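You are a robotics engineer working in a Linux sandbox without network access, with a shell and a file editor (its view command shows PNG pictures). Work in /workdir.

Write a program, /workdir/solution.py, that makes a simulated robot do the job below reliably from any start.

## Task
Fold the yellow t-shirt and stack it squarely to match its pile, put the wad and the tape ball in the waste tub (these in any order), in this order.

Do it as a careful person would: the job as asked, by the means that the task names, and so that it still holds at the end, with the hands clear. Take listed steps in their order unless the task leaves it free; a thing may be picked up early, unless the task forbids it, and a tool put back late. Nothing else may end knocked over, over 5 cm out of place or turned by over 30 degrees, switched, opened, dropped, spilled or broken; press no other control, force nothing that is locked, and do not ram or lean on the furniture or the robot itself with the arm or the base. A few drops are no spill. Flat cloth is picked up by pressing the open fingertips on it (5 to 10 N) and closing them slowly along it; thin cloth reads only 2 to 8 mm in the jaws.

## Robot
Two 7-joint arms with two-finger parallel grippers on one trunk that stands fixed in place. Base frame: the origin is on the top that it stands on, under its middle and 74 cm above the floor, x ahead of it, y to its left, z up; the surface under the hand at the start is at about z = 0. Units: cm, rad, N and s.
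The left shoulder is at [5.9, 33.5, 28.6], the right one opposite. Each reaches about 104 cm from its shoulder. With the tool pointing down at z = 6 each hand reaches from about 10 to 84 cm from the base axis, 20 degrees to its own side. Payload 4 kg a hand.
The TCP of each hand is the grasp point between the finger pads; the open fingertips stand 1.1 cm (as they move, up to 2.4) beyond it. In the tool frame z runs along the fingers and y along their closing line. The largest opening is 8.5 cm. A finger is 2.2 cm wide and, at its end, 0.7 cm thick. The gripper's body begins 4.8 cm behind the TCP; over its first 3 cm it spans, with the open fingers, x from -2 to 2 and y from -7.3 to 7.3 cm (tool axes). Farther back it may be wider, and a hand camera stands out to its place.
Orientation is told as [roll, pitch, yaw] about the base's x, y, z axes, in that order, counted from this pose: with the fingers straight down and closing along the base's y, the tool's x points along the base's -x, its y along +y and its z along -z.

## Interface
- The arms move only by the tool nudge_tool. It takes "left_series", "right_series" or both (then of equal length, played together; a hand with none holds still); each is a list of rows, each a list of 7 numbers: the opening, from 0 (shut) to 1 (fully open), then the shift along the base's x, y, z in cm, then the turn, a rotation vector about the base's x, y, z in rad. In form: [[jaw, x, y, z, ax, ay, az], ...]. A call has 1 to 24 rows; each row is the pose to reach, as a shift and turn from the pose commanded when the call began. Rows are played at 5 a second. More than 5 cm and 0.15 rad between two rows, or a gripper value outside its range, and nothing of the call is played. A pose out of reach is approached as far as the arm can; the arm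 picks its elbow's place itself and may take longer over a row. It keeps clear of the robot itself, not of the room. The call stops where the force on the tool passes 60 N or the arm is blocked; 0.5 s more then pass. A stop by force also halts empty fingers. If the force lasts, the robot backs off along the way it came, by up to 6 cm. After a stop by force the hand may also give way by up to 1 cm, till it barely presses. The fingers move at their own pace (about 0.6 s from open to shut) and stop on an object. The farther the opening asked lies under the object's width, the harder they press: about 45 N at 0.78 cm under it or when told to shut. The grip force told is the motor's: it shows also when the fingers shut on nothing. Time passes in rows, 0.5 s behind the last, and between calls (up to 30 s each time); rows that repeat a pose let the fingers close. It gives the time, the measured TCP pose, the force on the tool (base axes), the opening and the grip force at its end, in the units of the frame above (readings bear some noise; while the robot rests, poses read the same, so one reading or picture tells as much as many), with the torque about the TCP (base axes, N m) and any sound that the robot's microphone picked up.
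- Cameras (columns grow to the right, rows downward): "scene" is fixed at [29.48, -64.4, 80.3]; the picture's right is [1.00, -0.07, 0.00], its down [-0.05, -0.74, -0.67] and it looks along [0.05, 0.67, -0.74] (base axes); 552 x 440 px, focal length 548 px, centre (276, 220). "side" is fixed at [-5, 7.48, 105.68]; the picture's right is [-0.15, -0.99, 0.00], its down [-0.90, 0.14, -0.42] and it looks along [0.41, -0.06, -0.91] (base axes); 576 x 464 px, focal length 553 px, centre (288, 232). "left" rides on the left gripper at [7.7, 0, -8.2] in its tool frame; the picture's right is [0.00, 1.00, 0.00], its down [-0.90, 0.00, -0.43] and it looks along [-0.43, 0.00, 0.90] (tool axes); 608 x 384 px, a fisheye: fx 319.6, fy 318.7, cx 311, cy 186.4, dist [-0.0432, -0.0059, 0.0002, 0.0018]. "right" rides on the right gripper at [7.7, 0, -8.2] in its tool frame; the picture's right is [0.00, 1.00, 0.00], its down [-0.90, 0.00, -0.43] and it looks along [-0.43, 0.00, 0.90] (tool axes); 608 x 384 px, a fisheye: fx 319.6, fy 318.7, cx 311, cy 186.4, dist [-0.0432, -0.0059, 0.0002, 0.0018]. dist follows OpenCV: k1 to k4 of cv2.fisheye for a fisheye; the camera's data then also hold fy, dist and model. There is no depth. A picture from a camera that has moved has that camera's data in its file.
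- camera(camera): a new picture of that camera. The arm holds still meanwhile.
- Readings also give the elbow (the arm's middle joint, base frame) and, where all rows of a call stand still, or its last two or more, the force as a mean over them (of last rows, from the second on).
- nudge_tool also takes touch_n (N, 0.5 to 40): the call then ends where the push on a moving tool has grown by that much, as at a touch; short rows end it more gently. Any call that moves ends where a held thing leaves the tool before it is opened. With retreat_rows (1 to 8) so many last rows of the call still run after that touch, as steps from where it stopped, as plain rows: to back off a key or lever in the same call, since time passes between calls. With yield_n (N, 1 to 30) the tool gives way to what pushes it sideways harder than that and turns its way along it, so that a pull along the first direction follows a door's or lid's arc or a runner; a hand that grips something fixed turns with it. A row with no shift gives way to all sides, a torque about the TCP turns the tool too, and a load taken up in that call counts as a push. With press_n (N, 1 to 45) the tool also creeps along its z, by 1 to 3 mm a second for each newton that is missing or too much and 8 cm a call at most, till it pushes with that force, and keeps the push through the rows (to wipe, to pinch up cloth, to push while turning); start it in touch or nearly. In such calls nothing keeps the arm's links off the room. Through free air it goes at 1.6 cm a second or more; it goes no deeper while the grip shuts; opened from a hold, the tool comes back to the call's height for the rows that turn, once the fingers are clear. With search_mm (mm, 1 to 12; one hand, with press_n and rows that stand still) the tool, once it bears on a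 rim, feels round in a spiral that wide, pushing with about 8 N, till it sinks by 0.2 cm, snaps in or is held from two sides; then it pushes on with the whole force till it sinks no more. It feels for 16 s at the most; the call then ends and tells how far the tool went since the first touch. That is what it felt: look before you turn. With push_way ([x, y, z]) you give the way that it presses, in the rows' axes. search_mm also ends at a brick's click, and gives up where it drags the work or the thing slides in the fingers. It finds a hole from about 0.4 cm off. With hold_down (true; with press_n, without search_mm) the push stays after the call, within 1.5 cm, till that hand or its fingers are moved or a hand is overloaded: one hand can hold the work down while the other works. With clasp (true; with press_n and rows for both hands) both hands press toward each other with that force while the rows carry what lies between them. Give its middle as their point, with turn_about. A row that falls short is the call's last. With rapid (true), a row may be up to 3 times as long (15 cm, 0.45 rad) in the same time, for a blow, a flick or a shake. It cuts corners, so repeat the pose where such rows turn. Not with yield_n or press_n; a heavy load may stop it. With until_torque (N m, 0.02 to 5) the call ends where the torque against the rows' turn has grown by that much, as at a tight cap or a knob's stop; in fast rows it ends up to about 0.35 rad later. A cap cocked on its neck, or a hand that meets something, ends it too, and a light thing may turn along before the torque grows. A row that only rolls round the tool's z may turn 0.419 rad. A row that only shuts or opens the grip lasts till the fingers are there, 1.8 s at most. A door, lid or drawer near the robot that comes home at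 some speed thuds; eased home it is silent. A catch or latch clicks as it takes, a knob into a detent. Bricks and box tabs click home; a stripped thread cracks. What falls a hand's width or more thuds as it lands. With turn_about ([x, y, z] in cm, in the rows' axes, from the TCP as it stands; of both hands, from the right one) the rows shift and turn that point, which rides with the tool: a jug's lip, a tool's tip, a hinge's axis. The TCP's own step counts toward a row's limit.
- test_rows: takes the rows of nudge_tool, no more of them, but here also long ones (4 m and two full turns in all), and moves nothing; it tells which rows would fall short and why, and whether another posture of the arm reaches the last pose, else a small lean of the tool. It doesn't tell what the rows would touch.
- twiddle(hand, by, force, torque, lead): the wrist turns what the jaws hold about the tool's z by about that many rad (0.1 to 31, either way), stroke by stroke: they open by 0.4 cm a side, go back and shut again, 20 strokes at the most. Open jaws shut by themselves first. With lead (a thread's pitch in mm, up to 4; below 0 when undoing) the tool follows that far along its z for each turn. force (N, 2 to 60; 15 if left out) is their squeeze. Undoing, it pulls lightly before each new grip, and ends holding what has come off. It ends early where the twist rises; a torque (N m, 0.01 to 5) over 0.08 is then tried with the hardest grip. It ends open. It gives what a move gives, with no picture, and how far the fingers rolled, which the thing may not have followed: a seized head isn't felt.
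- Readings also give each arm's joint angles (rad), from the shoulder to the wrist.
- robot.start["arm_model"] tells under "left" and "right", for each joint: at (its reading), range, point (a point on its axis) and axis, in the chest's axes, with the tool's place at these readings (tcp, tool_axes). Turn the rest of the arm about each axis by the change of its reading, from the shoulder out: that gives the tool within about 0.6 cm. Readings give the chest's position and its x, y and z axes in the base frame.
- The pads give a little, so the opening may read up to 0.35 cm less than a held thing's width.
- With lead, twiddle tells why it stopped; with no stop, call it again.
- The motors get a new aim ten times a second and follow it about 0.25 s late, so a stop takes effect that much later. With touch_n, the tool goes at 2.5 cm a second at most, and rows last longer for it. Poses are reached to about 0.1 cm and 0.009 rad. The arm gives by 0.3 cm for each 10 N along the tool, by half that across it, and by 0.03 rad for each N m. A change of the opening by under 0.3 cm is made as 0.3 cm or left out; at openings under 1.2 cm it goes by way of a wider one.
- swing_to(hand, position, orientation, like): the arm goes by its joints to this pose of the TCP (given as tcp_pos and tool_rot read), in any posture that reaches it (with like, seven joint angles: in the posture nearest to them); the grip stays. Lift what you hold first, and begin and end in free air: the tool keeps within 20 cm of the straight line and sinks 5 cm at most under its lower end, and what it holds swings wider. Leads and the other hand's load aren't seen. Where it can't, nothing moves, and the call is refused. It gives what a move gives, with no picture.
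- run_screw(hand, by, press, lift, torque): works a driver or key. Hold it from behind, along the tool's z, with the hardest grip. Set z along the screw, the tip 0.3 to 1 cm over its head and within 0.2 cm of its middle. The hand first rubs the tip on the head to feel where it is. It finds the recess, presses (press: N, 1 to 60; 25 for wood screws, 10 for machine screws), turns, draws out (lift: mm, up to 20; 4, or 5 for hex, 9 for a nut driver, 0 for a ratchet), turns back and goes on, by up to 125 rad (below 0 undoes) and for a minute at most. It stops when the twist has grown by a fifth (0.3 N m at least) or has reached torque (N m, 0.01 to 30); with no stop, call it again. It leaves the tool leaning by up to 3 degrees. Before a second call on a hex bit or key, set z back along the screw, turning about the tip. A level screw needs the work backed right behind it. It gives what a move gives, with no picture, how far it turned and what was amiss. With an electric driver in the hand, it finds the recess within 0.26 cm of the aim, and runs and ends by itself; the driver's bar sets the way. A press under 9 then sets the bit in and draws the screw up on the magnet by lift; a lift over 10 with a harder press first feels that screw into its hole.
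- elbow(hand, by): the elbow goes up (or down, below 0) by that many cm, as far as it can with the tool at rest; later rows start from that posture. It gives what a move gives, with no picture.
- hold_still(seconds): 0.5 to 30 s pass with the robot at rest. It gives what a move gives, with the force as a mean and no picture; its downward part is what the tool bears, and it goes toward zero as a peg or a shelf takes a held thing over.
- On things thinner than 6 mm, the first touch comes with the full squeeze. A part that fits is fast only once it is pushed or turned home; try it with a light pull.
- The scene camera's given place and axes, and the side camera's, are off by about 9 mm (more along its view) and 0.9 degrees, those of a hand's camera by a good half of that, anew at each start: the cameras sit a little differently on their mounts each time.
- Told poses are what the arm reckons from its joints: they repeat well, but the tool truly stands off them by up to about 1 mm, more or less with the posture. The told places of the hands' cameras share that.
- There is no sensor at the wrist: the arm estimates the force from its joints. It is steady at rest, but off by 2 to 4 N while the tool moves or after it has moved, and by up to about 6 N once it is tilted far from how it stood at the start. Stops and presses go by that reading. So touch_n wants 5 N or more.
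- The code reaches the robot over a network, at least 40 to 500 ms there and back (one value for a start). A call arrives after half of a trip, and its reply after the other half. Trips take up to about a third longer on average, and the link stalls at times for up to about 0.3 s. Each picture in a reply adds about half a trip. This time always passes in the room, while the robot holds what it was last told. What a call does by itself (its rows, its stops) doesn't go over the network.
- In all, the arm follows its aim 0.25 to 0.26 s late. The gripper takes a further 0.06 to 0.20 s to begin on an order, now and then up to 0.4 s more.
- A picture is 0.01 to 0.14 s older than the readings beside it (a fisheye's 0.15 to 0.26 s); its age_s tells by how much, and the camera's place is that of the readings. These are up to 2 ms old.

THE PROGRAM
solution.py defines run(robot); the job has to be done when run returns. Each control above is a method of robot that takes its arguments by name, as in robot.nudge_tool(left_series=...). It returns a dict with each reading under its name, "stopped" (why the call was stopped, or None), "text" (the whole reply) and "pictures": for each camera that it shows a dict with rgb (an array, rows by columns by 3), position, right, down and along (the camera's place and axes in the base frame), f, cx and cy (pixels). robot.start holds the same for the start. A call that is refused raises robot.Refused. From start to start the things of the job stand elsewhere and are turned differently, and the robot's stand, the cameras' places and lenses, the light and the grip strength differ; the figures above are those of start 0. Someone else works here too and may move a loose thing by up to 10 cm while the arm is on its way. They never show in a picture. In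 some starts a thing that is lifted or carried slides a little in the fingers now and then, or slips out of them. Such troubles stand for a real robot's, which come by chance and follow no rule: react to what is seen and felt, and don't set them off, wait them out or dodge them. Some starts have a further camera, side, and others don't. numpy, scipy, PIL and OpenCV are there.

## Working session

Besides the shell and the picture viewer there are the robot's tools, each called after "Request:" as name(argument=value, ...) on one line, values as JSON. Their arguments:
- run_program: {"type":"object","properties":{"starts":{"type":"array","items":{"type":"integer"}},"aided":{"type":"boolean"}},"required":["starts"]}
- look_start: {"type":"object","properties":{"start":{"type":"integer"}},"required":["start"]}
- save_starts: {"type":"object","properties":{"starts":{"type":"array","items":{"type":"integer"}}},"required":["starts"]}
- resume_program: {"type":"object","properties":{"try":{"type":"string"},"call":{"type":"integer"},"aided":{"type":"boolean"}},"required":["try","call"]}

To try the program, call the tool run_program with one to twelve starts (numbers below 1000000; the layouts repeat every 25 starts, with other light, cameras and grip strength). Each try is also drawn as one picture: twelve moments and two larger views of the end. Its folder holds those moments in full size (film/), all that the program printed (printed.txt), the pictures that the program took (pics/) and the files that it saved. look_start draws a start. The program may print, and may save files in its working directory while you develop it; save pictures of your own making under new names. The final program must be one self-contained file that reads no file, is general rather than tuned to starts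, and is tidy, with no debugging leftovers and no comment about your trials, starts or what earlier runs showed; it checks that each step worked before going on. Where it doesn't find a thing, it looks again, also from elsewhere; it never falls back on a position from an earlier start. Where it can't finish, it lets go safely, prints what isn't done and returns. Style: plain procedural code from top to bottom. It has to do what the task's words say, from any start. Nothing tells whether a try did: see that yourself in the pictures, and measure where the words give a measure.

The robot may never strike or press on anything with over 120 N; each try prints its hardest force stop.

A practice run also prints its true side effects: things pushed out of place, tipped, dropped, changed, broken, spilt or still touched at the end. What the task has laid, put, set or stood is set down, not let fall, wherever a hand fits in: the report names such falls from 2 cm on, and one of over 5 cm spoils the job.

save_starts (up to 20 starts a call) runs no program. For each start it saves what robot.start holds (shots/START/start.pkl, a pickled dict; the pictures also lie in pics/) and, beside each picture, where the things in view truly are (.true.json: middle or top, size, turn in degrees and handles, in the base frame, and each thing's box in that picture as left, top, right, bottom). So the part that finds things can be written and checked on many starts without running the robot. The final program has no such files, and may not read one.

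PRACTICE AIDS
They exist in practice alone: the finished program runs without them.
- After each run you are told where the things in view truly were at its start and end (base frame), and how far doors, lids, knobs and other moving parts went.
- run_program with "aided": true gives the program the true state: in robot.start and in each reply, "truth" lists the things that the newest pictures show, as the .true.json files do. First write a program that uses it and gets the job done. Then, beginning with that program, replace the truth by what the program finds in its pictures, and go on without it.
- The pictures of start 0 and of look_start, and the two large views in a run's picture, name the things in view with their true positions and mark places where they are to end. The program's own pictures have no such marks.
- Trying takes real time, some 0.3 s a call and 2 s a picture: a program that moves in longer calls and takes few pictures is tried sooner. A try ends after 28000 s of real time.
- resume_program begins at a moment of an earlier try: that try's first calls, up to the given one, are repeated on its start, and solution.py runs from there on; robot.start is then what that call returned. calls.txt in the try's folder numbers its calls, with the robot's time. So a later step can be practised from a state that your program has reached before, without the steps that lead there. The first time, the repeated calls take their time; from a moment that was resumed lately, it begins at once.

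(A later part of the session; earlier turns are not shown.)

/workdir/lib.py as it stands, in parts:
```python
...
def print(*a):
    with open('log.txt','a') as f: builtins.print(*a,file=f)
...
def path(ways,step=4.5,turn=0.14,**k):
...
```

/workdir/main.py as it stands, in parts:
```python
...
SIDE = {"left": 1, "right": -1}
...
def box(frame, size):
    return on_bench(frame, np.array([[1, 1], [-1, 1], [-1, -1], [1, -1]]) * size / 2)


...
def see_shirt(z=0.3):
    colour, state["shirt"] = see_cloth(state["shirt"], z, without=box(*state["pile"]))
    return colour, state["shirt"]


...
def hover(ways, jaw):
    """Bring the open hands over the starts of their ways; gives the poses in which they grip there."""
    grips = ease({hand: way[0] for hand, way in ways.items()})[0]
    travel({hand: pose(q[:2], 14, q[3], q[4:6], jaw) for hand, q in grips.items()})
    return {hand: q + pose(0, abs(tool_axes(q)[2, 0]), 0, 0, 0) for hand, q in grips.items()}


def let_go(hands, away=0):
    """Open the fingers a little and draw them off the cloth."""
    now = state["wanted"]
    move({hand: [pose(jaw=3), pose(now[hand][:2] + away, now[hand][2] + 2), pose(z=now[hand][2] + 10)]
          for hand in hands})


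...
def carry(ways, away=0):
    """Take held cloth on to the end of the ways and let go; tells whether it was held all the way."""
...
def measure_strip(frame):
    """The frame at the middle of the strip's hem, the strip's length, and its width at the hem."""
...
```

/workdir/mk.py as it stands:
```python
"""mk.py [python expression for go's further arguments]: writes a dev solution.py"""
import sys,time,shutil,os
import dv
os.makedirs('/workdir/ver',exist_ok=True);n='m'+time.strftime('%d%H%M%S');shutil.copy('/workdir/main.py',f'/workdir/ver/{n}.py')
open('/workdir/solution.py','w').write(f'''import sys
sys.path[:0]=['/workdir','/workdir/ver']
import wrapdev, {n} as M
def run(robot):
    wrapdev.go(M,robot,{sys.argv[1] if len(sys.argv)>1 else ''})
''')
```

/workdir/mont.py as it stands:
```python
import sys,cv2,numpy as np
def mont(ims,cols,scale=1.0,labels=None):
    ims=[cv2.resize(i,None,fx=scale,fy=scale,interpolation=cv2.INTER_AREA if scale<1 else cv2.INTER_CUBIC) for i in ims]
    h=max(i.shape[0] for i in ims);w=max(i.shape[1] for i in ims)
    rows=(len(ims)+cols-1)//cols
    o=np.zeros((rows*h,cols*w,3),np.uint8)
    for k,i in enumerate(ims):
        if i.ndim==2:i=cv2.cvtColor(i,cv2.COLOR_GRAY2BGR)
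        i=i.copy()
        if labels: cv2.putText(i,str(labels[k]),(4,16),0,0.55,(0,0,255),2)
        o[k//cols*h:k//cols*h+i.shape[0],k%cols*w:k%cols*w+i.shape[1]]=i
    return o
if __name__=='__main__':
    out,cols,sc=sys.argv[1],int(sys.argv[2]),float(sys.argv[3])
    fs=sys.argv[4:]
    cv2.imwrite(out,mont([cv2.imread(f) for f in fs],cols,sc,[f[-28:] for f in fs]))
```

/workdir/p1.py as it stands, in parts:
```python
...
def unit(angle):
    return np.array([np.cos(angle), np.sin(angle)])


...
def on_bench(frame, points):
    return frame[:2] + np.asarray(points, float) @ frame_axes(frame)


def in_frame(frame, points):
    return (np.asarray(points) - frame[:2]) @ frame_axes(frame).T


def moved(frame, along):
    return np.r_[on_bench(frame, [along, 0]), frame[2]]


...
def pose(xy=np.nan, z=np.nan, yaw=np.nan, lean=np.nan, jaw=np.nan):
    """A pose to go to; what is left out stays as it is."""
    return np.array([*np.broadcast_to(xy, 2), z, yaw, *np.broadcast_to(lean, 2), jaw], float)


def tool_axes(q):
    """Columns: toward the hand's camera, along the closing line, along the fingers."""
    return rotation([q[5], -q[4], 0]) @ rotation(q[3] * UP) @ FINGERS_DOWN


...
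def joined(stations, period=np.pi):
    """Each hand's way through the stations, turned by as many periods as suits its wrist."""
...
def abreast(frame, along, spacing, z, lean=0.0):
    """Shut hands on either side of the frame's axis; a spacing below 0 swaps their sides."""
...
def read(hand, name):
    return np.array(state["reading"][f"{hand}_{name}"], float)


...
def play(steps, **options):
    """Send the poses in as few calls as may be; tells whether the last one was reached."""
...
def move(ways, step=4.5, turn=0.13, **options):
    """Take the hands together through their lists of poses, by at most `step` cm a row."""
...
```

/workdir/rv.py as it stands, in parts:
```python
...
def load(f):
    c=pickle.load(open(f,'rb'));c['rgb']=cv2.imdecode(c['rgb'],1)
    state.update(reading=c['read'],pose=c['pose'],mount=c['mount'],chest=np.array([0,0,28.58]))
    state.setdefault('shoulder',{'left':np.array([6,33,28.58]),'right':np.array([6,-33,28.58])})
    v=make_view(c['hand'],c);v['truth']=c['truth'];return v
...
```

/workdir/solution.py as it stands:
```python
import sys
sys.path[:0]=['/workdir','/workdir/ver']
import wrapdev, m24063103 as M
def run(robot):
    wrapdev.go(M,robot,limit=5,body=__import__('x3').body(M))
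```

```bash
cd /workdir && ls runs/026_start33; cat runs/026_start33/printed.txt | tail -5; for d in runs/02[2-7]_*; do echo -n "$d: "; awk '/^> fold_hem_up/{f=1} f&&/^(pinch|scoop)/{printf "%s %s  ", $(NF-1), $NF} /^fold_hem_up/{f=0}' $d/log.txt; echo; done; cat x3.py; awk '/^> fold_hem_up/{f=1} f{print} /^fold_hem_up/{f=0}' runs/026_start33/log.txt | cut -c1-220
```

```text
c012.png
c027.png
c041.png
c054.png
c067.png
c078.png
c082.png
c085.png
c101.png
calls.txt
film
film.png
log.txt
pics
printed.txt
solution.py
st_009_spread_shirt.pk
st_041_fold_side.pk
st_054_fold_side.pk
st_067_fold_hem_up.pk
st_078_turn_onto_pile.pk
st_096_covers_pile.pk
st_101_put_in_tub.pk
st_118_put_in_tub.pk
v000l.pk
v000r.pk
v004l.pk
v005r.pk
v008l.pk
v009r.pk
v012r.pk
v027r.pk
v041l.pk
v054r.pk
v067r.pk
v078r.pk
v082l.pk
v085r.pk
v101l.pk
v103l.pk
v105l.pk
v111l.pk
v118l.pk
v120l.pk
v122l.pk
v128l.pk
v135l.pk
runs/022_start0: 
runs/023_start1: 
runs/023_start13: 
runs/023_start16: 
runs/023_start17: 
runs/023_start6: 
runs/023_start8: 
runs/024_start0: [0.44, 0.24]  
runs/024_start1: [0.72, 0.23]  
runs/024_start11: [0.49, 0.29]  
runs/024_start13: [0.16, 0.32]  
runs/024_start16: 
runs/024_start8: 
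runs/025_start12: 
runs/025_start13: [3.0, 3.04]  [3.0, 3.04]  [3.0, 3.0]  
runs/025_start16: [0.32, 0.28]  
runs/025_start18: [3.0, 3.04]  [3.04, 3.0]  [0.36, 0.24]  
runs/025_start2: [0.36, 0.23]  
runs/025_start8: [3.0, 3.0]  [3.0, 3.0]  [3.04, 3.0]  
runs/026_start33: [0.68, 0.16]  
runs/026_start37: [0.2, 0.4]  
runs/026_start38: [0.32, 0.24]  
runs/026_start43: [0.2, 0.2]  
runs/026_start5: 
runs/026_start9: [0.52, 0.6]  
runs/027_start10: [0.23, 0.61]  
runs/027_start33: [3.0, 3.0]  [0.32, 0.4]  
runs/027_start37: [3.0, 3.05]  [3.0, 3.05]  [3.0, 2.95]  
runs/027_start43: [3.05, 3.0]  [3.05, 3.0]  [3.05, 3.0]  
runs/027_start5: [0.33, 0.27]  
runs/027_start7: [0.72, 0.56]  
def body(M):
    def f(robot):
        M.begin(robot);M.survey();M.fold_and_stack()
    return f
> fold_hem_up at #67
    #68 swing 0 t=301 | [52.2 -3.3 16.3] F[0. 0. 0.] w3.0 e[27. 18. 62.] j7 -2.6
    #69 swing 0 t=311 | [ 58.4 -15.4  16.4] F[-1.  1. -0.] w8.52 e[ 33. -27.  60.] j7 -1.3
    #70 nudge 1 t=312 | [52.2 -3.3 16.3] F[0. 0. 0.] w3.0 e[27. 18. 62.] j7 -2.6 | [ 58.5 -15.4  16.4] F[-0.  1.  2.] w3.04 e[ 33. -27.  60.] j7 -1.3
    #71 nudge 5 t=318 | [52.1 -3.2  3.2] F[-0. -0.  2.] w3.0 e[32. 15. 56.] j7 -2.5 | [ 58.5 -15.4   3.1] F[1. 0. 2.] w3.04 e[ 38. -26.  55.] j7 -1.2
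    #72 nudge 6 t=325 | [52.1 -3.4  2.9] F[-2. -0.  7.] w0.68 e[32. 15. 56.] j7 -2.5 | [ 58.5 -15.4   3. ] F[-2.  1.  7.] w0.16 e[ 38. -26.  55.] j7 -1.2
pinch({left,right}) -> True #72 wall=877 [0.68, 0.16]
    #73 nudge 22 t=331 | [ 19.2 -19.9   5.3] F[ 0.  1. -0.] w0.4 e[11.  6. 60.] j7 -2.7 | [ 25.5 -32.8   5.4] F[ 1. -1.  1.] w0.16 e[ 24. -40.  66.] j7 -0.4
    #74 nudge 4 t=333 | [ 19.5 -20.1  15.8] F[ 0.  0. -0.] w3.0 e[10. 12. 65.] j7 -2.8 | [ 25.5 -32.8  15.9] F[ 3.  3. -1.] w2.96 e[  9. -34.  71.] j7 -0.7
carry({left,right}) -> True #74 wall=917
    #75 swing 0 t=343 | [44.  32.9 20.4] F[ 0. -1. -1.] w3.0 e[18. 33. 69.] j7 0.0
    #76 swing 0 t=352 | [ 29.8 -29.3  34.8] F[ 3. -0.  0.] w2.96 e[  1. -33.  70.] j7 2.1
    #77 nudge 1 t=353 | [44.  33.  20.4] F[ 0. -1. -1.] w3.0 e[18. 33. 69.] j7 0.0 | [ 29.8 -29.3  34.9] F[ 3. -0.  1.] w8.52 e[  1. -33.  70.] j7 2.1
  cloth #78 rect [ 28.  -24.1] 30 [23.2 19.3] area 390
fold_hem_up([ 16.09 -29.35   0.46]) -> True #78 wall=933
```

```bash
cd /workdir && ls -t ver/*.py | head -8; for f in $(ls -t ver/*.py | head -6); do echo "== $f"; awk '/^def fold_hem_up/{f=1} f{print} /return abs/{f=0}' $f | sed -n '7,13p'; done
```

```text
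ver/m24063103.py
ver/m24060431.py
ver/m24050537.py
ver/m24043451.py
ver/m24042444.py
ver/m24040928.py
ver/m24034202.py
ver/m24031916.py
== ver/m24063103.py
        arc = [(0, 0), (0.13, 7), (0.31, 13), (0.52, 17), (0.72, 13.5), (0.9, 8), (1, 3.5)]
        ways = joined([abreast(hem, -0.9 - share * travelled, max(width - 3.2, 13.5), z)
                       for share, z in arc], 2 * np.pi)
        if pinch(ways):
            carry(ways)
            state["folds"].append((ways, 0.8))
            state["shirt"] = box(moved(hem, size[0] / 2 - length), size)
== ver/m24060431.py
        arc = [(0, 0), (0.13, 7), (0.31, 13), (0.52, 17), (0.72, 13.5), (0.9, 8), (1, 3.5)]
        ways = joined([abreast(hem, -0.9 - share * travelled, max(width - 5.2, 12.8), z, 0.2)
                       for share, z in arc], 2 * np.pi)
        if pinch(ways):
            carry(ways)
            state["folds"].append((ways, 0.8))
            state["shirt"] = box(moved(hem, size[0] / 2 - length), size)
== ver/m24050537.py
        arc = [(0, 0), (0.15, 7), (0.33, 13), (0.53, 17), (0.73, 13.5), (0.9, 8), (1, 3.5)]
        ways = joined([abreast(strip, start + share * (end - start), width - 5.2, z, 0.2)
                       for share, z in arc], 2 * np.pi)
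        if scoop(ways, unit(strip[2]), 2.4, 0.35, 0.2):
            carry(ways)
            state["shirt"] = box(moved(strip, (size[0] - length) / 2), size)
            break
== ver/m24043451.py
        arc = [(0, 0), (0.13, 7), (0.31, 13), (0.52, 17), (0.72, 13.5), (0.9, 8), (1, 3.5)]
        ways = joined([abreast(strip, start + share * (end - start), width - 5.6, z, 0.2)
                       for share, z in arc], 2 * np.pi)
        if pinch(ways):
            carry(ways)
            state["shirt"] = box(moved(strip, (size[0] - length) / 2), size)
            break
== ver/m24042444.py
        arc = [(0, 0), (0.13, 7), (0.31, 13), (0.52, 17), (0.72, 13.5), (0.9, 8), (1, 3.5)]
        ways = joined([abreast(strip, start + share * (end - start), width - 5.6, z, 0.2)
                       for share, z in arc], 2 * np.pi)
        if pinch(ways):
            carry(ways)
            state["shirt"] = box(moved(strip, (size[0] - length) / 2), size)
            break
== ver/m24040928.py
        arc = [(0, 0), (0.13, 7), (0.31, 13), (0.52, 17), (0.72, 13.5), (0.9, 8), (1, 3.5)]
        ways = joined([abreast(strip, start + share * (end - start), width - 5.6, z, 0.2)
                       for share, z in arc], 2 * np.pi)
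        if pinch(ways):
            carry(ways)
            state["shirt"] = box(np.r_[on_bench(strip, [(size[0] - length) / 2, 0]), strip[2]], size)
            break
```

```bash
cd /workdir && cat > t22.py <<'E'
import pickle,glob,sys
for d in sorted(glob.glob('runs/02[4-7]_*')):
    last=None
    for f in sorted(glob.glob(d+'/v*.pk')):
        t=pickle.load(open(f,'rb'))['truth'] or []
        s=[x for x in t if x['name']=='yellow t-shirt']
        if s: last=(f[-8:],s,[x for x in t if 'pile' in x['name']])
    print(d,last)
E
python t22.py | cut -c1-520 | tail -14; awk '/^> fold_hem_up/{f=1} f{print} /^fold_hem_up/{f=0}' runs/027_start43/log.txt | grep 'nudge 6' | cut -c1-220
```

```text
runs/025_start2 ('v135l.pk', [{'name': 'yellow t-shirt', 'centre': [26.8, 31.3, 5.6], 'corners': [[20.9, 19.5, 5.9], [41.4, 27.8, 4.3], [33.8, 44.6, 4.2], [14.9, 36.5, 6.3]], 'top_z': 7.7, 'own_corners': [[30.8, 38.2, 4.7], [35.3, 27.6, 5.0], [31.0, 27.5, 6.5], [26.9, 34.9, 6.2]], 'lies_open': 0.31, 'neck': [38.9, 36.1, 4.3]}], [])
runs/025_start8 ('v100r.pk', [{'name': 'yellow t-shirt', 'centre': [35.5, -16.3, 0.9], 'corners': [[18.4, -30.0, 0.2], [57.5, -17.4, 0.5], [53.3, -0.8, 0.7], [15.1, -14.8, 0.5]], 'top_z': 3.6, 'own_corners': [[54.7, -6.8, 1.3], [57.8, -16.4, 0.7], [29.8, -21.6, 2.3], [28.1, -15.6, 2.0]], 'lies_open': 0.51, 'neck': [17.8, -24.4, 0.2]}], [])
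runs/026_start33 ('v135l.pk', [{'name': 'yellow t-shirt', 'centre': [20.9, 12.6, 5.6], 'corners': [[30.6, 1.3, 4.7], [34.7, 18.4, 4.2], [13.4, 23.0, 5.7], [9.3, 6.2, 5.4]], 'top_z': 7.8, 'own_corners': [[29.0, 14.4, 4.7], [24.7, 2.6, 4.6], [24.4, 8.6, 5.4], [25.0, 17.0, 6.0]], 'lies_open': 0.31, 'neck': [33.3, 9.7, 3.7]}], [])
runs/026_start37 ('v155l.pk', [{'name': 'yellow t-shirt', 'centre': [32.4, 33.2, 5.6], 'corners': [[20.6, 28.0, 6.1], [40.8, 21.3, 4.4], [46.5, 37.0, 4.9], [26.9, 44.8, 6.1]], 'top_z': 7.9, 'own_corners': [[42.6, 37.1, 4.8], [36.7, 25.7, 5.7], [33.6, 29.6, 5.9], [35.8, 37.1, 6.1]], 'lies_open': 0.29, 'neck': [44.1, 29.6, 4.3]}], [])
runs/026_start38 ('v145l.pk', [{'name': 'yellow t-shirt', 'centre': [30.9, 33.9, 5.5], 'corners': [[17.9, 35.2, 5.9], [32.4, 20.4, 4.8], [45.7, 32.4, 5.2], [31.1, 46.4, 6.2]], 'top_z': 7.6, 'own_corners': [[43.1, 31.9, 4.3], [32.7, 25.9, 5.0], [27.3, 29.9, 5.3], [37.4, 33.5, 5.2]], 'lies_open': 0.28, 'neck': [39.5, 26.0, 4.3]}], [])
runs/026_start43 ('v155l.pk', [{'name': 'yellow t-shirt', 'centre': [29.4, 34.8, 5.8], 'corners': [[17.2, 31.5, 6.2], [35.9, 21.6, 4.8], [43.6, 37.5, 4.2], [25.3, 46.9, 5.7]], 'top_z': 8.4, 'own_corners': [[38.5, 38.2, 5.1], [33.5, 28.5, 5.8], [29.1, 31.6, 5.5], [33.3, 36.9, 5.5]], 'lies_open': 0.28, 'neck': [39.9, 28.5, 4.3]}], [])
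runs/026_start5 ('v086r.pk', [{'name': 'yellow t-shirt', 'centre': [35.1, -18.2, 0.4], 'corners': [[41.5, -44.4, 1.2], [57.8, -12.7, 1.1], [17.0, -0.6, 0.9], [13.0, -33.8, 0.2]], 'top_z': 2.3, 'own_corners': [[13.2, -33.4, 1.0], [41.1, -44.1, 0.2], [58.2, -18.0, 0.4], [17.2, -1.0, 0.2]], 'lies_open': 0.96, 'neck': [42.3, 0.5, 0.2]}], [])
runs/026_start9 ('v130l.pk', [{'name': 'yellow t-shirt', 'centre': [21.3, 13.9, 5.5], 'corners': [[30.7, 3.0, 4.5], [35.1, 19.2, 4.6], [14.1, 24.5, 6.7], [9.6, 8.5, 6.9]], 'top_z': 7.6, 'own_corners': [[31.2, 17.2, 4.6], [26.7, 5.5, 5.1], [21.8, 7.2, 5.2], [22.4, 16.3, 5.8]], 'lies_open': 0.29, 'neck': [33.5, 11.6, 4.1]}], [])
runs/027_start10 ('v098l.pk', [{'name': 'yellow t-shirt', 'centre': [26.2, 17.0, 5.5], 'corners': [[21.3, 4.1, 6.9], [40.6, 13.5, 4.8], [33.5, 30.1, 4.4], [14.1, 21.7, 6.1]], 'top_z': 7.4, 'own_corners': [[32.1, 24.0, 4.6], [34.2, 13.9, 5.1], [28.8, 14.3, 5.6], [27.7, 24.5, 5.2]], 'lies_open': 0.31, 'neck': [37.3, 23.0, 4.3]}], [])
runs/027_start33 ('v112l.pk', [{'name': 'yellow t-shirt', 'centre': [20.5, 12.6, 5.7], 'corners': [[30.1, 1.3, 5.0], [34.2, 18.5, 4.3], [13.4, 22.6, 5.4], [9.4, 5.9, 6.9]], 'top_z': 8.2, 'own_corners': [[30.8, 15.7, 4.6], [22.3, 4.3, 5.6], [21.7, 8.2, 6.1], [26.6, 15.8, 6.6]], 'lies_open': 0.29, 'neck': [32.6, 10.7, 4.3]}], [])
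runs/027_start37 ('v120r.pk', [{'name': 'yellow t-shirt', 'centre': [24.2, -2.8, 0.9], 'corners': [[4.9, -16.7, 1.2], [17.9, -25.5, 1.2], [42.1, 7.7, 0.9], [26.5, 18.0, 0.6]], 'top_z': 3.7, 'own_corners': [[17.9, -25.5, 1.2], [8.0, -16.9, 2.1], [24.8, 7.5, 2.1], [33.0, 1.2, 1.1]], 'lies_open': 0.52, 'neck': [35.2, 13.3, 0.2]}], [])
runs/027_start43 ('v113r.pk', [{'name': 'yellow t-shirt', 'centre': [26.0, -1.1, 1.0], 'corners': [[10.6, -17.0, 0.4], [20.3, -23.0, 0.6], [41.8, 11.8, 0.4], [27.8, 19.5, 0.6]], 'top_z': 3.8, 'own_corners': [[20.8, -22.6, 1.6], [11.3, -16.1, 0.2], [27.7, 8.8, 1.5], [32.7, 6.8, 0.9]], 'lies_open': 0.44, 'neck': [35.1, 16.3, 0.2]}], [])
runs/027_start5 ('v078r.pk', [{'name': 'yellow t-shirt', 'centre': [28.8, -11.6, 1.3], 'corners': [[28.7, -25.2, 2.1], [42.4, -11.0, 2.5], [28.5, 1.8, 0.9], [14.8, -11.5, 1.4]], 'top_z': 3.9, 'own_corners': [[25.8, -0.6, 1.1], [16.9, -9.0, 1.0], [19.5, -17.3, 1.3], [32.7, -6.4, 1.1]], 'lies_open': 0.3, 'neck': [21.0, -4.4, 0.2]}], [])
runs/027_start7 ('v098l.pk', [{'name': 'yellow t-shirt', 'centre': [26.9, 20.9, 5.4], 'corners': [[17.4, 11.4, 5.8], [38.8, 13.1, 4.2], [37.9, 29.5, 3.9], [17.5, 29.0, 6.5]], 'top_z': 7.5, 'own_corners': [[35.6, 26.3, 4.7], [35.5, 15.5, 5.3], [28.5, 17.6, 4.8], [28.8, 28.4, 6.0]], 'lies_open': 0.28, 'neck': [38.8, 20.9, 3.9]}], [])
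    #80 nudge 6 t=360 | [ 22.  -22.2   2.9] F[3. 1. 7.] w0.25 e[14.  2. 55.] j7 -0.9 | [  9.7 -15.2   2.6] F[1. 2. 6.] w0.0 e[ 1. -9. 63.] j7 0.4
    #92 nudge 6 t=406 | [ 22.  -22.4   2.9] F[1. 3. 7.] w0.25 e[14.  2. 55.] j7 -0.9 | [  9.6 -15.3   2.7] F[-0.  1.  6.] w0.0 e[ 1. -9. 63.] j7 0.4
    #104 nudge 6 t=452 | [ 21.8 -22.6   2.9] F[3. 2. 7.] w0.25 e[14.  1. 55.] j7 -0.9 | [  9.4 -15.5   2.6] F[-0.  2.  6.] w0.0 e[ 2. -9. 63.] j7 0.3
```

```bash
cd /workdir && for d in runs/02[67]_*; do echo -n "$d: "; grep '^pinch' $d/log.txt | sed 's/.*wall=[0-9]* //' | tr '\n' ' '; echo; done
cat > x4.py <<'E'
import numpy as np,cv2
def body(M,inset=2.6,back=0.9,lean=0.2,jaw=3,press=7,rows=None,shift=0):
    from types import SimpleNamespace
    def f(frame):
        S=M.state;size=S['size'];pose=M.pose;n=[0]
        def pic(*cams):
            for c in cams:
                r=S['robot'].camera(camera=c);cv2.imwrite(f'e{n[0]}{c}.png',r['pictures'][c]['rgb'][...,::-1])
            n[0]+=1
            return [t for t in r['truth'] if t['name']=='yellow t-shirt']
        hem,length,width=M.measure_strip(frame)
        travelled=2*(length-size[0])-3.7-2*back
        arc=[(0,0),(0.13,7),(0.31,13),(0.52,17),(0.72,13.5),(0.9,8),(1,3.5)]
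        ways=M.joined([M.abreast(hem,-back-share*travelled,max(width-2*inset,12.8)-2*shift*(share>0),z,lean) for share,z in arc],2*np.pi)
        grips=M.hover(ways,jaw)
        print(round(width,1),[round(M.tool_axes(q)[2,1],2) for q in grips.values()],[round(M.tool_axes(q)[2,0],2) for q in grips.values()])
        M.move({h:[q+pose(0,z,0,0,jaw) for z in (3,0.6)] for h,q in grips.items()},touch_n=15)
        pic('left','right')
        M.play([{h:np.r_[S['pose'][h][:6],j] for h in grips} for j in rows or (jaw,)*4+(jaw/2,0)],press_n=press,push_way=[0,0,-1])
        S['wanted'].update(grips)
        print([float(M.read(h,'width')) for h in grips])
        pic('left','right')
        M.move({h:w[1:3] for h,w in ways.items()},step=3)
        pic('left','right','scene')
        M.carry(ways)
        S['shirt']=M.box(M.moved(hem,size[0]/2-length),size)
        M.see_shirt(0.8)
    return f
E
python mk.py "resume=('026_start43',83),body=__import__('x4').body(M)"; ls runs/026_start43/st*
```

```text
runs/026_start33: [0.24, 0.52] [0.48, 0.28] [0.6, 0.28] [0.56, 0.2] [0.68, 0.16] 
runs/026_start37: [0.25, 0.4] [0.47, 0.45] [0.47, 0.25] [0.65, 0.45] [0.2, 0.4] 
runs/026_start38: [0.53, 0.53] [0.44, 0.32] [0.68, 0.27] [0.48, 0.27] [0.32, 0.24] 
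runs/026_start43: [0.25, 0.35] [0.55, 0.35] [0.28, 0.35] [0.45, 0.25] [0.2, 0.2] 
runs/026_start5: [0.27, 0.33] [0.45, 0.33] [0.24, 0.24] [3.0, 3.0] [3.0, 3.0] [0.09, 0.15] 
runs/026_start9: [0.24, 0.28] [0.56, 0.48] [0.68, 0.6] [0.28, 0.2] [0.52, 0.6] 
runs/027_start10: [0.27, 0.44] [0.36, 0.32] [0.36, 0.44] [0.63, 0.23] [0.23, 0.61] 
runs/027_start33: [0.52, 0.24] [0.4, 0.48] [0.8, 0.4] [0.24, 0.2] [3.0, 3.0] [0.32, 0.4] 
runs/027_start37: [0.2, 0.4] [0.55, 0.4] [0.2, 0.28] [0.6, 0.25] [3.0, 3.05] [3.0, 3.05] [3.0, 2.95] 
runs/027_start43: [0.25, 0.28] [0.35, 0.55] [0.6, 0.28] [0.45, 0.28] [3.05, 3.0] [3.05, 3.0] [3.05, 3.0] 
runs/027_start5: [0.39, 0.33] [0.45, 0.33] [0.39, 0.24] [0.45, 0.24] [0.33, 0.27] 
runs/027_start7: [0.36, 0.29] [0.64, 0.29] [0.2, 0.4] [0.29, 0.23] [0.72, 0.56] 
runs/026_start43/st_008_spread_shirt.pk
runs/026_start43/st_057_fold_side.pk
runs/026_start43/st_070_fold_side.pk
runs/026_start43/st_083_fold_hem_up.pk
runs/026_start43/st_095_turn_onto_pile.pk
runs/026_start43/st_112_covers_pile.pk
runs/026_start43/st_116_put_in_tub.pk
runs/026_start43/st_136_put_in_tub.pk
```

Request:
resume_program(try="026_start43", call=83, aided=true)

```text
start 43: the program ran to its end; ended at 433 s after 20 calls; force stops 0; side effects: none; picture: runs/028_start43/film.png
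truly, at the start (base frame, cm): yellow t-shirt middle [9.1, -13.4, 3.2], its own corners (two of the hem, then the upper outer ends) [[3.3, -8.0, 0.1], [8.9, -12.7, 0.1], [5.2, -23.8, 0.1], [11.0, -4.2, 0.1]], the middle of its top edge [13.2, -21.1, 0.5], 20% lying open; wad middle [47.8, 20.5, 1.8], turned 116.0 degrees; waste tub top [57.1, 38.7, 0.4], turned -135.0 degrees; tape ball middle [58.5, 10.4, 1.7], turned -163.0 degrees; folded yellow t-shirt middle [30.6, 34.5, 3.1], turned -118.0 degrees; folded yellow t-shirt middle [31.0, 35.2, 1.0], turned -120.0 degrees; waste tub middle [57.1, 38.7, 3.0], turned -135.0 degrees; returned parcel middle [58.4, -8.9, 3.0], turned -136.0 degrees; returned parcel middle [38.6, -28.7, 3.8], turned -134.0 degrees
truly, at the end (base frame, cm): yellow t-shirt middle [25.5, 7.7, 1.6], its own corners (two of the hem, then the upper outer ends) [[34.6, 13.3, 3.4], [26.6, 17.9, 2.4], [23.6, 8.7, 2.1], [30.4, 7.0, 1.4]], the middle of its top edge [28.9, 19.3, 0.2], 27% lying open; wad middle [47.8, 20.5, 1.8], turned 116.0 degrees; waste tub top [57.1, 38.7, 0.4], turned -135.0 degrees; tape ball middle [58.5, 10.4, 1.7], turned -163.0 degrees; folded yellow t-shirt middle [30.6, 34.5, 3.1], turned -118.0 degrees; folded yellow t-shirt middle [31.0, 35.2, 1.0], turned -120.0 degrees
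16.3 [np.float64(0.0), np.float64(-0.04)] [np.float64(-0.1), np.float64(-0.35)]
[0.2, 0.2]
```

```bash
cd /workdir && d=runs/028_start43; rm -f v/a.png; python mont.py v/a.png 3 0.9 $d/e0left.png $d/e1left.png $d/e2left.png $d/e0right.png $d/e1right.png $d/e2right.png $d/e2scene.png runs/026_start43/c083.png $d/c1*.png
```

```text
(no output)
```

View /workdir/v/a.png

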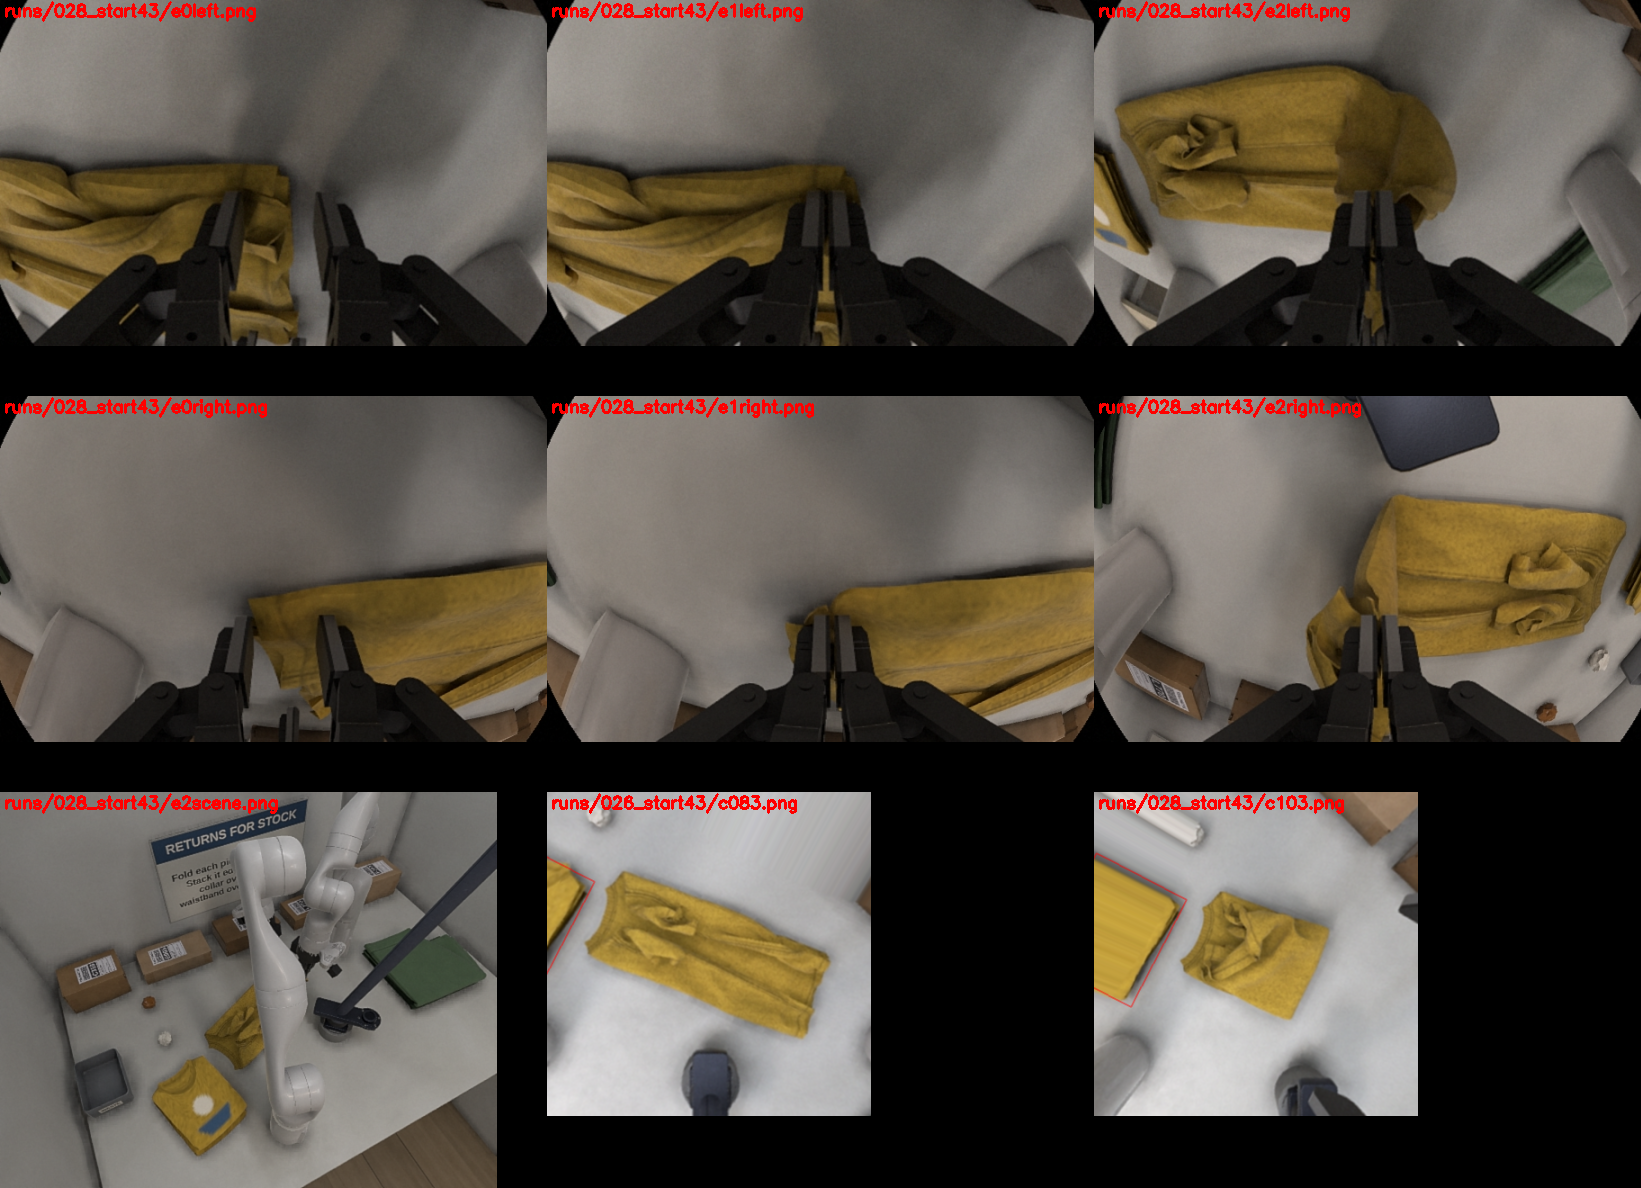

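```bash
cd /workdir && sed -i 's/round(M.tool_axes(q)\[2,\([01]\)\],2)/round(float(M.tool_axes(q)[2,\1]),2)/g' x4.py && python mk.py "resume=('026_start43',83),body=__import__('x4').body(M,back=2.3)"
```

```text
(no output)
```

Request:
resume_program(try="026_start43", call=83, aided=true)

```text
start 43: the program ran to its end; ended at 440 s after 20 calls; force stops 0; side effects: none; picture: runs/029_start43/film.png
truly, at the start (base frame, cm): yellow t-shirt middle [9.1, -13.4, 3.2], its own corners (two of the hem, then the upper outer ends) [[3.3, -8.0, 0.1], [8.9, -12.7, 0.1], [5.2, -23.8, 0.1], [11.0, -4.2, 0.1]], the middle of its top edge [13.2, -21.1, 0.5], 20% lying open; wad middle [47.8, 20.5, 1.8], turned 116.0 degrees; waste tub top [57.1, 38.7, 0.4], turned -135.0 degrees; tape ball middle [58.5, 10.4, 1.7], turned -163.0 degrees; folded yellow t-shirt middle [30.6, 34.5, 3.1], turned -118.0 degrees; folded yellow t-shirt middle [31.0, 35.2, 1.0], turned -120.0 degrees; waste tub middle [57.1, 38.7, 3.0], turned -135.0 degrees; returned parcel middle [58.4, -8.9, 3.0], turned -136.0 degrees; returned parcel middle [38.6, -28.7, 3.8], turned -134.0 degrees
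truly, at the end (base frame, cm): yellow t-shirt middle [25.6, 7.9, 1.6], its own corners (two of the hem, then the upper outer ends) [[34.8, 14.5, 2.8], [24.5, 13.8, 5.3], [23.5, 8.7, 2.3], [29.5, 6.8, 1.7]], the middle of its top edge [28.9, 19.3, 0.2], 26% lying open; wad middle [47.8, 20.5, 1.8], turned 116.0 degrees; waste tub top [57.1, 38.7, 0.4], turned -135.0 degrees; tape ball middle [58.5, 10.4, 1.7], turned -163.0 degrees; folded yellow t-shirt middle [30.6, 34.5, 3.1], turned -118.0 degrees; folded yellow t-shirt middle [31.0, 35.2, 1.0], turned -120.0 degrees
16.3 [0.0, -0.05] [-0.15, -0.33]
[0.72, 0.2]
```

```bash
cd /workdir && python mk.py "resume=('026_start43',83),body=__import__('x4').body(M,back=3,jaw=4.5,press=10)"
```

```text
(no output)
```

Request:
resume_program(try="026_start43", call=83, aided=true)

```text
start 43: the program ran to its end; ended at 435 s after 20 calls; force stops 0; side effects: none; picture: runs/030_start43/film.png
truly, at the start (base frame, cm): yellow t-shirt middle [9.1, -13.4, 3.2], its own corners (two of the hem, then the upper outer ends) [[3.3, -8.0, 0.1], [8.9, -12.7, 0.1], [5.2, -23.8, 0.1], [11.0, -4.2, 0.1]], the middle of its top edge [13.2, -21.1, 0.5], 20% lying open; wad middle [47.8, 20.5, 1.8], turned 116.0 degrees; waste tub top [57.1, 38.7, 0.4], turned -135.0 degrees; tape ball middle [58.5, 10.4, 1.7], turned -163.0 degrees; folded yellow t-shirt middle [30.6, 34.5, 3.1], turned -118.0 degrees; folded yellow t-shirt middle [31.0, 35.2, 1.0], turned -120.0 degrees; waste tub middle [57.1, 38.7, 3.0], turned -135.0 degrees; returned parcel middle [58.4, -8.9, 3.0], turned -136.0 degrees; returned parcel middle [38.6, -28.7, 3.8], turned -134.0 degrees
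truly, at the end (base frame, cm): yellow t-shirt middle [25.7, 8.1, 1.6], its own corners (two of the hem, then the upper outer ends) [[35.3, 17.7, 1.5], [24.6, 13.3, 4.4], [23.1, 8.1, 2.2], [29.2, 5.4, 1.7]], the middle of its top edge [28.8, 18.5, 0.2], 25% lying open; wad middle [47.8, 20.5, 1.8], turned 116.0 degrees; waste tub top [57.1, 38.7, 0.4], turned -135.0 degrees; tape ball middle [58.5, 10.4, 1.7], turned -163.0 degrees; folded yellow t-shirt middle [30.6, 34.5, 3.1], turned -118.0 degrees; folded yellow t-shirt middle [31.0, 35.2, 1.0], turned -120.0 degrees
16.3 [0.0, -0.06] [-0.18, -0.32]
[0.8, 0.47]
```

```bash
cd /workdir; cat > em.py <<'E'
import sys,glob,cv2,numpy as np,os
from mont import mont
rows=[]
for r in sys.argv[1:]:
    d=glob.glob(f'runs/{r}_*')[0];ims=[]
    for f in('e1left','e1right','e2left','e2right'):
        im=cv2.imread(f'{d}/{f}.png');ims.append(im[84:384,160:460] if f[1]=='1' else cv2.resize(im[:,120:504],(300,300)))
    c=cv2.imread(sorted(glob.glob(d+'/c[0-9]*.png'))[-1]);ims.append(cv2.resize(cv2.getRectSubPix(c,(190,190),(180,180)),(300,300),interpolation=cv2.INTER_CUBIC))
    rows.append(mont(ims,5,1,[r]+['']*4))
if os.path.exists('v/a.png'): os.remove('v/a.png')
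cv2.imwrite('v/a.png',np.vstack(rows))
E
python em.py 029 030
```

```text
(no output)
```

View /workdir/v/a.png

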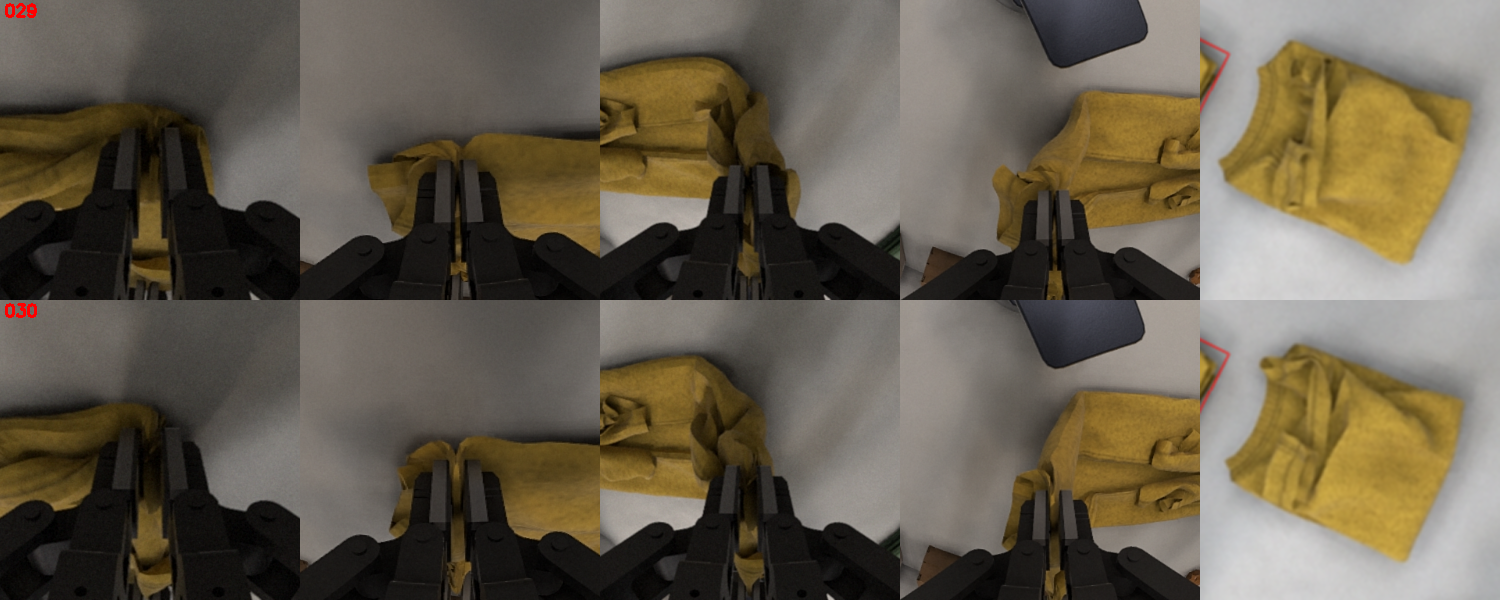

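```bash
cd /workdir && cat > x4.py <<'E'
import numpy as np,cv2
def body(M,inset=1.2,back=1.2,lean=0.1,jaw=3,press=7,phi=0,spread=0,trail=0,tilt=0,sweep=0,end=3.5,extra=0):
    def f(frame):
        S=M.state;size=S['size'];pose=M.pose;n=[0]
        def pic(*cams):
            for c in cams:
                r=S['robot'].camera(camera=c);cv2.imwrite(f'e{n[0]}{c}.png',r['pictures'][c]['rgb'][...,::-1])
            n[0]+=1
        hem,length,width=M.measure_strip(frame)
        P=M.in_frame(hem,S['shirt'])
        corner={h:P[np.argmax(P@[1,s])] for h,s in M.SIDE.items()}
        travelled=2*(length-size[0])-3.7-2*back+extra
        arc=[(0,0),(0.13,7),(0.31,13),(0.52,17),(0.72,13.5),(0.9,8),(1,end)]
        st=[]
        for share,z in arc:
            d={}
            for h,s in M.SIDE.items():
                inward=hem[2]-s*M.QUARTER
                d[h]=pose(M.on_bench(hem,corner[h]-[back+share*travelled,s*(inset-spread*(share>0))]),z,inward+s*phi*(share==0),lean*M.unit(inward)+(trail*share-tilt*(share==0))*M.unit(hem[2]),0)
            st.append(d)
        ways=M.joined(st,2*np.pi)
        grips=M.hover(ways,jaw)
        print(np.array(list(corner.values())).ravel(),[round(float(M.tool_axes(q)[2,1]),2) for q in grips.values()],[round(float(M.tool_axes(q)[2,0]),2) for q in grips.values()])
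        M.move({h:[q+pose(0,z,0,0,jaw) for z in (3,0.6)] for h,q in grips.items()},touch_n=15)
        pic('left','right')
        M.play([{h:np.r_[S['pose'][h][:2]-sweep*(jaw-j)/2*M.unit(hem[2]),S['pose'][h][2:6],j] for h in grips} for j in (jaw,)*4+(tuple(np.linspace(jaw,1.3,5)[1:]) if sweep else (jaw/2,))+(0,)],press_n=press,push_way=[0,0,-1])
        S['wanted'].update(grips)
        print([float(M.read(h,'width')) for h in grips],[round(float(S['pose'][h][2]),2) for h in grips])
        pic('left','right')
        for a,b in((1,3),(3,5),(5,7)):
            M.move({h:w[a:b] for h,w in ways.items()},step=3)
            pic('left','right')
        M.let_go(ways)
        S['shirt']=M.box(M.moved(hem,size[0]/2-length),size)
        M.see_shirt(0.8)
    return f
E
cat > em.py <<'E'
import sys,glob,cv2,numpy as np,os
from mont import mont
rows=[]
for r in sys.argv[1:]:
    d=glob.glob(f'runs/{r}_*')[0];ims=[]
    for h in('left','right'):
        for k in range(5):
            im=cv2.imread(f'{d}/e{k}{h}.png');ims.append(im[144:384,190:430] if k<2 else cv2.resize(im[44:,140:480],(240,240),interpolation=cv2.INTER_AREA))
    ims=[np.uint8(np.clip(i*1.5,0,255)) for i in ims]
    c=cv2.imread(sorted(glob.glob(d+'/c[0-9]*.png'))[-1]);m=mont(ims,5,1,[r]+['']*9)
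    c=cv2.resize(cv2.getRectSubPix(c,(190,190*480//320),(180,180)),(320,m.shape[0]),interpolation=cv2.INTER_CUBIC)
    rows.append(np.hstack([m,c]))
if os.path.exists('v/a.png'): os.remove('v/a.png')
cv2.imwrite('v/a.png',np.vstack(rows))
E
python mk.py "resume=('026_start43',83),body=__import__('x4').body(M,press=15)"
```

```text
(no output)
```

Request:
resume_program(try="026_start43", call=83)

```text
start 43: the program ran to its end; ended at 439 s after 24 calls; force stops 0; side effects: none; picture: runs/031_start43/film.png
truly, at the start (base frame, cm): yellow t-shirt middle [9.1, -13.4, 3.2], its own corners (two of the hem, then the upper outer ends) [[3.3, -8.0, 0.1], [8.9, -12.7, 0.1], [5.2, -23.8, 0.1], [11.0, -4.2, 0.1]], the middle of its top edge [13.2, -21.1, 0.5], 20% lying open; wad middle [47.8, 20.5, 1.8], turned 116.0 degrees; waste tub top [57.1, 38.7, 0.4], turned -135.0 degrees; tape ball middle [58.5, 10.4, 1.7], turned -163.0 degrees; folded yellow t-shirt middle [30.6, 34.5, 3.1], turned -118.0 degrees; folded yellow t-shirt middle [31.0, 35.2, 1.0], turned -120.0 degrees; waste tub middle [57.1, 38.7, 3.0], turned -135.0 degrees; returned parcel middle [58.4, -8.9, 3.0], turned -136.0 degrees; returned parcel middle [38.6, -28.7, 3.8], turned -134.0 degrees
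truly, at the end (base frame, cm): yellow t-shirt middle [25.8, 8.2, 1.5], its own corners (two of the hem, then the upper outer ends) [[34.2, 16.5, 1.9], [26.3, 17.8, 1.8], [23.7, 8.8, 2.0], [29.8, 6.7, 1.9]], the middle of its top edge [28.9, 19.6, 0.2], 27% lying open; wad middle [47.8, 20.5, 1.8], turned 116.0 degrees; waste tub top [57.1, 38.7, 0.4], turned -135.0 degrees; tape ball middle [58.5, 10.4, 1.7], turned -163.0 degrees; folded yellow t-shirt middle [30.6, 34.5, 3.1], turned -118.0 degrees; folded yellow t-shirt middle [31.0, 35.2, 1.0], turned -120.0 degrees
[-0.3  7.7  0.9 -7.6] [0.0, -0.05] [-0.1, -0.35]
[0.8, 0.33] [0.55, 0.61]
```

```bash
cd /workdir; python em.py 031
```

```text
(no output)
```

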